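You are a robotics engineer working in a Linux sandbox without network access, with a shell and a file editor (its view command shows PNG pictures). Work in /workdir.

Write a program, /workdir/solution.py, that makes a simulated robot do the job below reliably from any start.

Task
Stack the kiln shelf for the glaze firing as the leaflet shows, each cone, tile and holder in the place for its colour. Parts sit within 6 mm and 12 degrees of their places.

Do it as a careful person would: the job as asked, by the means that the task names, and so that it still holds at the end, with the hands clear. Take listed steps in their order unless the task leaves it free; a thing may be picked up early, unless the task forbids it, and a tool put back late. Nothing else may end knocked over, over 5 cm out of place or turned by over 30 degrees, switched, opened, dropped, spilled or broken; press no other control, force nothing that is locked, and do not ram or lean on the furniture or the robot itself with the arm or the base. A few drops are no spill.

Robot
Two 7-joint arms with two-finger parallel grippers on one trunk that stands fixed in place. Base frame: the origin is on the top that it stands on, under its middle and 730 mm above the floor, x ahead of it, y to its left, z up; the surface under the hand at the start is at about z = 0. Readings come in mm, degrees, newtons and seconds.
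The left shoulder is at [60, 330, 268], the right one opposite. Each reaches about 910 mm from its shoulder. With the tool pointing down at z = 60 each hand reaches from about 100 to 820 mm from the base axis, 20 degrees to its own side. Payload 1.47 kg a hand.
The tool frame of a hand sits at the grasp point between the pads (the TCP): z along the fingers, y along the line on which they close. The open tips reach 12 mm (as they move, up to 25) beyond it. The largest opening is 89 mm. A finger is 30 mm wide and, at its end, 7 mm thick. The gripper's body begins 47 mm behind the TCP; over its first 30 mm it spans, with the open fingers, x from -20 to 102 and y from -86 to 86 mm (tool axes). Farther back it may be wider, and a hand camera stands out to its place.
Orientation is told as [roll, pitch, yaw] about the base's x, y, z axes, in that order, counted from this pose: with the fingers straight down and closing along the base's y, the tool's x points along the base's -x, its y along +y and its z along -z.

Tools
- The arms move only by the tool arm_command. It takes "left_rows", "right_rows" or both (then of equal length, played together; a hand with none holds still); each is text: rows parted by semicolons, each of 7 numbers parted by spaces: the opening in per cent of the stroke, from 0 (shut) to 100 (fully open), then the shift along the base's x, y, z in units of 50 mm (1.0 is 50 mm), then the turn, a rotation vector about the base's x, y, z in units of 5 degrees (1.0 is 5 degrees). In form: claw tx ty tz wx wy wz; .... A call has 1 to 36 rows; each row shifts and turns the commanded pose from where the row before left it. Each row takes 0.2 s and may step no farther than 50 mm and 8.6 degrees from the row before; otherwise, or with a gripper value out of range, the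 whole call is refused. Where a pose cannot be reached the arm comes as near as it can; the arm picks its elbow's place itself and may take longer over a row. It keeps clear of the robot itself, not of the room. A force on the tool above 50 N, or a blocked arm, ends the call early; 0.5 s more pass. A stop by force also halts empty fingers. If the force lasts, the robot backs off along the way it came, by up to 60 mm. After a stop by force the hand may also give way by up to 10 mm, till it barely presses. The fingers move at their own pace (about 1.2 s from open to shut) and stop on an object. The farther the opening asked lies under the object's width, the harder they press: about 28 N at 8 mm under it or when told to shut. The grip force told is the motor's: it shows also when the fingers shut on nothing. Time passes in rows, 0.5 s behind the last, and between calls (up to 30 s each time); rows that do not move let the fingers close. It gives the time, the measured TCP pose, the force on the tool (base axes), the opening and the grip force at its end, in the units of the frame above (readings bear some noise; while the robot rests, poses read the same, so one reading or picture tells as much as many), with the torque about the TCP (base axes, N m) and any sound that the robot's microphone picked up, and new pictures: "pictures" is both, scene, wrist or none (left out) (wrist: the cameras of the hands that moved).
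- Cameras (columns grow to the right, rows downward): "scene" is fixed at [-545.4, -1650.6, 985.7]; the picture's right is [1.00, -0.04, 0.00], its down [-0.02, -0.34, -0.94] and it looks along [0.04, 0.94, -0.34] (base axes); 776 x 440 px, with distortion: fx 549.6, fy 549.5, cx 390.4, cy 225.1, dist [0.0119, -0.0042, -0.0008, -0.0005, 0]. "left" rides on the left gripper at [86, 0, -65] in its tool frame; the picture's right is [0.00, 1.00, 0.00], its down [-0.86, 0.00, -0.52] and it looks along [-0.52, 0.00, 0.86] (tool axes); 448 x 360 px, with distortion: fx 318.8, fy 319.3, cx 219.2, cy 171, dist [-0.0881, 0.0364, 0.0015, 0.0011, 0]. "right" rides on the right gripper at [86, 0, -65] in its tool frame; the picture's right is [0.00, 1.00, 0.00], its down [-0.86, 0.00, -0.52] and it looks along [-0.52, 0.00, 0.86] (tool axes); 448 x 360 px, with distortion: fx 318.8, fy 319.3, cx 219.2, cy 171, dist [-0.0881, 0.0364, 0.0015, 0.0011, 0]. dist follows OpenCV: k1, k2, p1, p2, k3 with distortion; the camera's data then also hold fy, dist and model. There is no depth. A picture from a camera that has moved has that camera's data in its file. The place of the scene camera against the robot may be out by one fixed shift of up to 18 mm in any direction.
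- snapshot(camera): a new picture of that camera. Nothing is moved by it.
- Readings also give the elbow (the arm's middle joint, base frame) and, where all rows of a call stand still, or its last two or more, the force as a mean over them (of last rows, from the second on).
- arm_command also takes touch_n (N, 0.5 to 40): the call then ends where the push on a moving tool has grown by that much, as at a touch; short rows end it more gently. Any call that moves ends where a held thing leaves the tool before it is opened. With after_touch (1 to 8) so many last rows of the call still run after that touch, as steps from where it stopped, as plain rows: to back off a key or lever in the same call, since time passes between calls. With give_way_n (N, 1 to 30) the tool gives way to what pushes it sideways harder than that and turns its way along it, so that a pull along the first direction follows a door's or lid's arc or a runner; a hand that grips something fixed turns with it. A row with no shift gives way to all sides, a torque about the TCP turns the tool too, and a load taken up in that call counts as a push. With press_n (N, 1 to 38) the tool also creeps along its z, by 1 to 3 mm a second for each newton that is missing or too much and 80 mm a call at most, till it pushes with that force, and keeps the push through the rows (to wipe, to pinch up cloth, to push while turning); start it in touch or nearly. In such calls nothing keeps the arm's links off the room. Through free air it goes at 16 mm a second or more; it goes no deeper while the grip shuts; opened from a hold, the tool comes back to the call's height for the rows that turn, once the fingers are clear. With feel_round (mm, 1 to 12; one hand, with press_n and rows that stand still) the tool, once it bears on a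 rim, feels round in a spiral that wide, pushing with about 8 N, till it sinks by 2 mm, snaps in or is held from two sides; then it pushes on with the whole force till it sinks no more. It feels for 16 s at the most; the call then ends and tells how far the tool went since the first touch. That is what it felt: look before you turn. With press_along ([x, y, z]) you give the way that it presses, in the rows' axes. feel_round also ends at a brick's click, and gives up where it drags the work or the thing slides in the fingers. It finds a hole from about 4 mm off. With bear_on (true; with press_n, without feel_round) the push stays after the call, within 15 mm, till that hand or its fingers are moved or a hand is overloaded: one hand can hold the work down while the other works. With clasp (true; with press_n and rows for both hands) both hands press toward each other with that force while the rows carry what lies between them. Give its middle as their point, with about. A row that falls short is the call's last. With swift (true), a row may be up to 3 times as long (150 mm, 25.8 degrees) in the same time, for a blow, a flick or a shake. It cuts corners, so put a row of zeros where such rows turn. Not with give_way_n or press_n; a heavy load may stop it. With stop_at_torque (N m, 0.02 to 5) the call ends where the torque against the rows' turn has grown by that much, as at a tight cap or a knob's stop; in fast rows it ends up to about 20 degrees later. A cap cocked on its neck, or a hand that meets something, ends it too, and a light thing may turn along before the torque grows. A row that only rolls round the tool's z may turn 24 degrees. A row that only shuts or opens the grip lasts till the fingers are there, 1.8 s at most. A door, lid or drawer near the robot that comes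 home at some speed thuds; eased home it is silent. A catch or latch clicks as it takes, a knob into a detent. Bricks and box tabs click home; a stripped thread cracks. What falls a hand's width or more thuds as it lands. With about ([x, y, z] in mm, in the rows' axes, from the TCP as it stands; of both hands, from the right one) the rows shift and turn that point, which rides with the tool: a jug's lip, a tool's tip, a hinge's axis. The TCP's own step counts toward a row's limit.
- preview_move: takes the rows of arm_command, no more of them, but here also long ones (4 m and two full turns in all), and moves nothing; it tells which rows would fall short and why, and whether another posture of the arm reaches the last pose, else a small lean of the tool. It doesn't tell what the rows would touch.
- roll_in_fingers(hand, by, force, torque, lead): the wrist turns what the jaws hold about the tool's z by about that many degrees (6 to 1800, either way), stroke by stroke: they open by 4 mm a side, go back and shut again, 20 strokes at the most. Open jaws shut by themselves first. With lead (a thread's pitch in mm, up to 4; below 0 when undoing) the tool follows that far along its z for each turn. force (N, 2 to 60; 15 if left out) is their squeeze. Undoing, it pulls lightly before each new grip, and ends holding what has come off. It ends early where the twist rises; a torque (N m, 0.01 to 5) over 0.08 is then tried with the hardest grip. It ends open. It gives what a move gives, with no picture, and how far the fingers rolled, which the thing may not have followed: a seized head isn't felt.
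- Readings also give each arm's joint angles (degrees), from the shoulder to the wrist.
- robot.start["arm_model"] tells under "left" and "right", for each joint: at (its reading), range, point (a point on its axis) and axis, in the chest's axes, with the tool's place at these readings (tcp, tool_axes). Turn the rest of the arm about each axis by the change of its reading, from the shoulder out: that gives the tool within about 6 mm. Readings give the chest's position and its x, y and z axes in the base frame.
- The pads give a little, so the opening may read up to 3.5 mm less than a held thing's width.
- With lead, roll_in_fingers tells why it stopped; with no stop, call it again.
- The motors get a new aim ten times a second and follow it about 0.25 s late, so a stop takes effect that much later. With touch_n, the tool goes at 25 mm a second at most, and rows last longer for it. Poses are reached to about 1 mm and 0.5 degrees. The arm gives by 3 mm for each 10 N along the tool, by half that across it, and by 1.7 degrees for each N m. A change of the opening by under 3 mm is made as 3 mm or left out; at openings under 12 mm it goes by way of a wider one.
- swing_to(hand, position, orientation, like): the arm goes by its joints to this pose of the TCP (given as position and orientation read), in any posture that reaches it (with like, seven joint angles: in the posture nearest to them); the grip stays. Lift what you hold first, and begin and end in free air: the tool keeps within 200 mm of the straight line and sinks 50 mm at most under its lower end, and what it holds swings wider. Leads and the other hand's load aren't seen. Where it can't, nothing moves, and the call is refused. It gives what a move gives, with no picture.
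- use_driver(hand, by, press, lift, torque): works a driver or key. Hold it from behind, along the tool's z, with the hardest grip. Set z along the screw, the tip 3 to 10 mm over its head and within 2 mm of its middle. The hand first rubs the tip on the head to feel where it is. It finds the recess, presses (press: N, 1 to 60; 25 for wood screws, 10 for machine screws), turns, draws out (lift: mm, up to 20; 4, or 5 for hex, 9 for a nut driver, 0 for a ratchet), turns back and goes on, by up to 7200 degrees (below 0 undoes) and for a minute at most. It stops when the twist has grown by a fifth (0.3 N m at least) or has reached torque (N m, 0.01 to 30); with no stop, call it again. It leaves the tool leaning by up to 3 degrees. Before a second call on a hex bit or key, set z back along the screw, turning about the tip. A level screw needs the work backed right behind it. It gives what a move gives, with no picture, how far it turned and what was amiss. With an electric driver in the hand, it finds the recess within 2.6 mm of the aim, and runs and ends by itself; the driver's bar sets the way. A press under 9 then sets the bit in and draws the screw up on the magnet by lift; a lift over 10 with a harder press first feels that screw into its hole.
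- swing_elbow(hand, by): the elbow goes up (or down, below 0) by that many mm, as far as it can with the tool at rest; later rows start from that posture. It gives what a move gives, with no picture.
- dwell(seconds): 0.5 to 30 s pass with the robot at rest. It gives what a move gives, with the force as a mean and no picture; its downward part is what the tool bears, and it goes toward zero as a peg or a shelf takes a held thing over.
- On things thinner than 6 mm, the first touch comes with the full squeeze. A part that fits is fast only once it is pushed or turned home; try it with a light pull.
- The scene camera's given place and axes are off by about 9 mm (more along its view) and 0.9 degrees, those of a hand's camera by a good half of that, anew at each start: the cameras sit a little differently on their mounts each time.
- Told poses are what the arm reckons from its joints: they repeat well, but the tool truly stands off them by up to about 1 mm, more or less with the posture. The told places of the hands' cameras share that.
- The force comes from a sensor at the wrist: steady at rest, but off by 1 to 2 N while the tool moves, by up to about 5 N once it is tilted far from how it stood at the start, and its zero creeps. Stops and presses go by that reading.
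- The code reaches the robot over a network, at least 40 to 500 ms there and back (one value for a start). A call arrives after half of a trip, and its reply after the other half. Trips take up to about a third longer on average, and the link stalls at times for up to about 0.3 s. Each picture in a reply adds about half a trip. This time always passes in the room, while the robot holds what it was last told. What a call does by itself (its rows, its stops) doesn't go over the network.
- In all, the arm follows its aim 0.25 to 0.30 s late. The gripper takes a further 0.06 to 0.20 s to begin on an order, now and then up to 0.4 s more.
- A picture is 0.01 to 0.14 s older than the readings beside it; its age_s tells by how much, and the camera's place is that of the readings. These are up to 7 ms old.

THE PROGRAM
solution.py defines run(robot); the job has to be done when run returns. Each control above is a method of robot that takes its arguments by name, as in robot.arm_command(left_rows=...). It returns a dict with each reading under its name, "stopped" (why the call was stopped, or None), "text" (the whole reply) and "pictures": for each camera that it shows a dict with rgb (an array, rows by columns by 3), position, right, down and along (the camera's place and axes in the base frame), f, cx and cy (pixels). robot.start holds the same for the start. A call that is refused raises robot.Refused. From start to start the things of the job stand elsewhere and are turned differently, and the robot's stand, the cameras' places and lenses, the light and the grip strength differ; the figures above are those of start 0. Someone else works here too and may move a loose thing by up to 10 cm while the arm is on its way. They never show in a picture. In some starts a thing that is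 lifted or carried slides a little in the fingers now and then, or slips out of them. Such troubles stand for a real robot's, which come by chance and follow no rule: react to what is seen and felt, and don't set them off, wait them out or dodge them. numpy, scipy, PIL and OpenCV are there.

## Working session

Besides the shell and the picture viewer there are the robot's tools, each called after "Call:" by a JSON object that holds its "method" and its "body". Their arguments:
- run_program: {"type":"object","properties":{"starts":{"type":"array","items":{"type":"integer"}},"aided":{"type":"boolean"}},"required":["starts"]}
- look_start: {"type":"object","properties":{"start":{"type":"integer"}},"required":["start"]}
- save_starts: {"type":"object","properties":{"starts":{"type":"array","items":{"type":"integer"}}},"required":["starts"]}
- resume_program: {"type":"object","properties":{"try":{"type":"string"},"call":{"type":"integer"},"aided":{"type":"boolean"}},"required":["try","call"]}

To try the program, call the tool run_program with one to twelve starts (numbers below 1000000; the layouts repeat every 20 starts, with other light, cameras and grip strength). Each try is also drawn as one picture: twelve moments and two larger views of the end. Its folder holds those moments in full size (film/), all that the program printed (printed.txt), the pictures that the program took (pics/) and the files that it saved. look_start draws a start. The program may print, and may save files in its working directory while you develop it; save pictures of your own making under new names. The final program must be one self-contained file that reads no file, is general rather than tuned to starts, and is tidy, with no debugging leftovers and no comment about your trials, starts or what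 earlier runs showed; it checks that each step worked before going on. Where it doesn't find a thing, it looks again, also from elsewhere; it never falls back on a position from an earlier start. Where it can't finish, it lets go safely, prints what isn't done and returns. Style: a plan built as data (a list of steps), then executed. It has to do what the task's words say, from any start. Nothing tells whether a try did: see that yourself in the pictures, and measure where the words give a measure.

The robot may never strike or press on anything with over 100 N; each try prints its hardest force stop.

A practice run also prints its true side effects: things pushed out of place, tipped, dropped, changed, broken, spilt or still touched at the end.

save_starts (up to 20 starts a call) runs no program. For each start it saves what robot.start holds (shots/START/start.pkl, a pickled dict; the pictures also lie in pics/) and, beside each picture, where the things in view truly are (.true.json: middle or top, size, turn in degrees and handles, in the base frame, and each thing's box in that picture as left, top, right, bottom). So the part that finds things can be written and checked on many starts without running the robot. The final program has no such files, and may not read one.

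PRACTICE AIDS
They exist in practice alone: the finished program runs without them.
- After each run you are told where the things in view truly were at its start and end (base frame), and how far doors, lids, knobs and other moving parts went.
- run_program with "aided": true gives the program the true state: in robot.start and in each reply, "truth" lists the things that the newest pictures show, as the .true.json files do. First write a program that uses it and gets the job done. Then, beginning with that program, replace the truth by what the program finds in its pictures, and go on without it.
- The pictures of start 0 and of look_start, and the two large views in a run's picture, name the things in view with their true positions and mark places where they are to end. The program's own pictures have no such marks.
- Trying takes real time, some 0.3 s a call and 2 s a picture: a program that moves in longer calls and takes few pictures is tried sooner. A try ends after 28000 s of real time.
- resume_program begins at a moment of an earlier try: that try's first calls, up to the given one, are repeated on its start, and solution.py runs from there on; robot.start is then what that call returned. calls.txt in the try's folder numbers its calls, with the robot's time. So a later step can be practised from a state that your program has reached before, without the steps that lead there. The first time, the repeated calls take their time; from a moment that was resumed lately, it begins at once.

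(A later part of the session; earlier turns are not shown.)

View /workdir/pics/a.png

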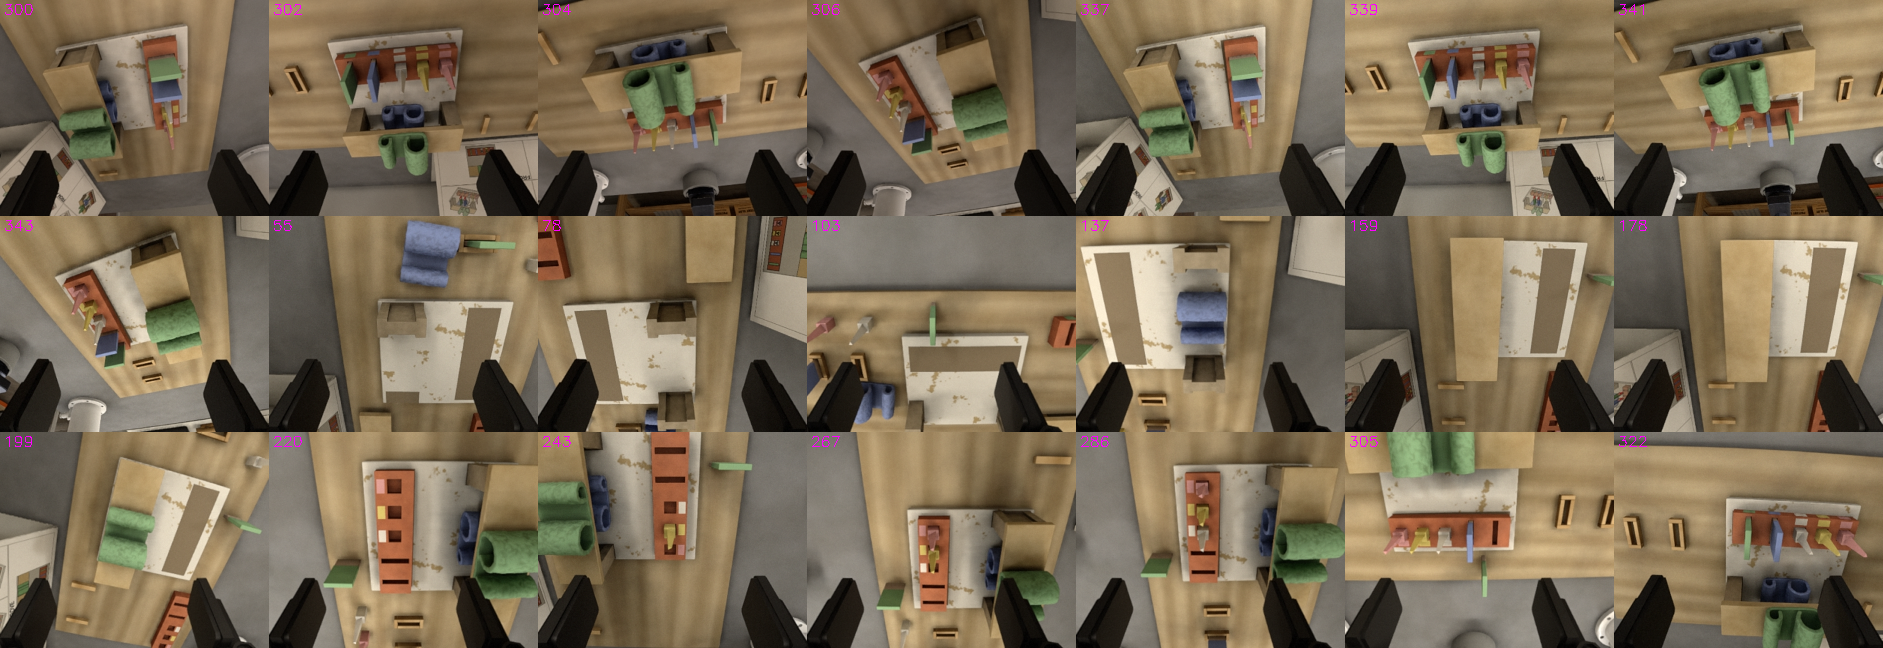

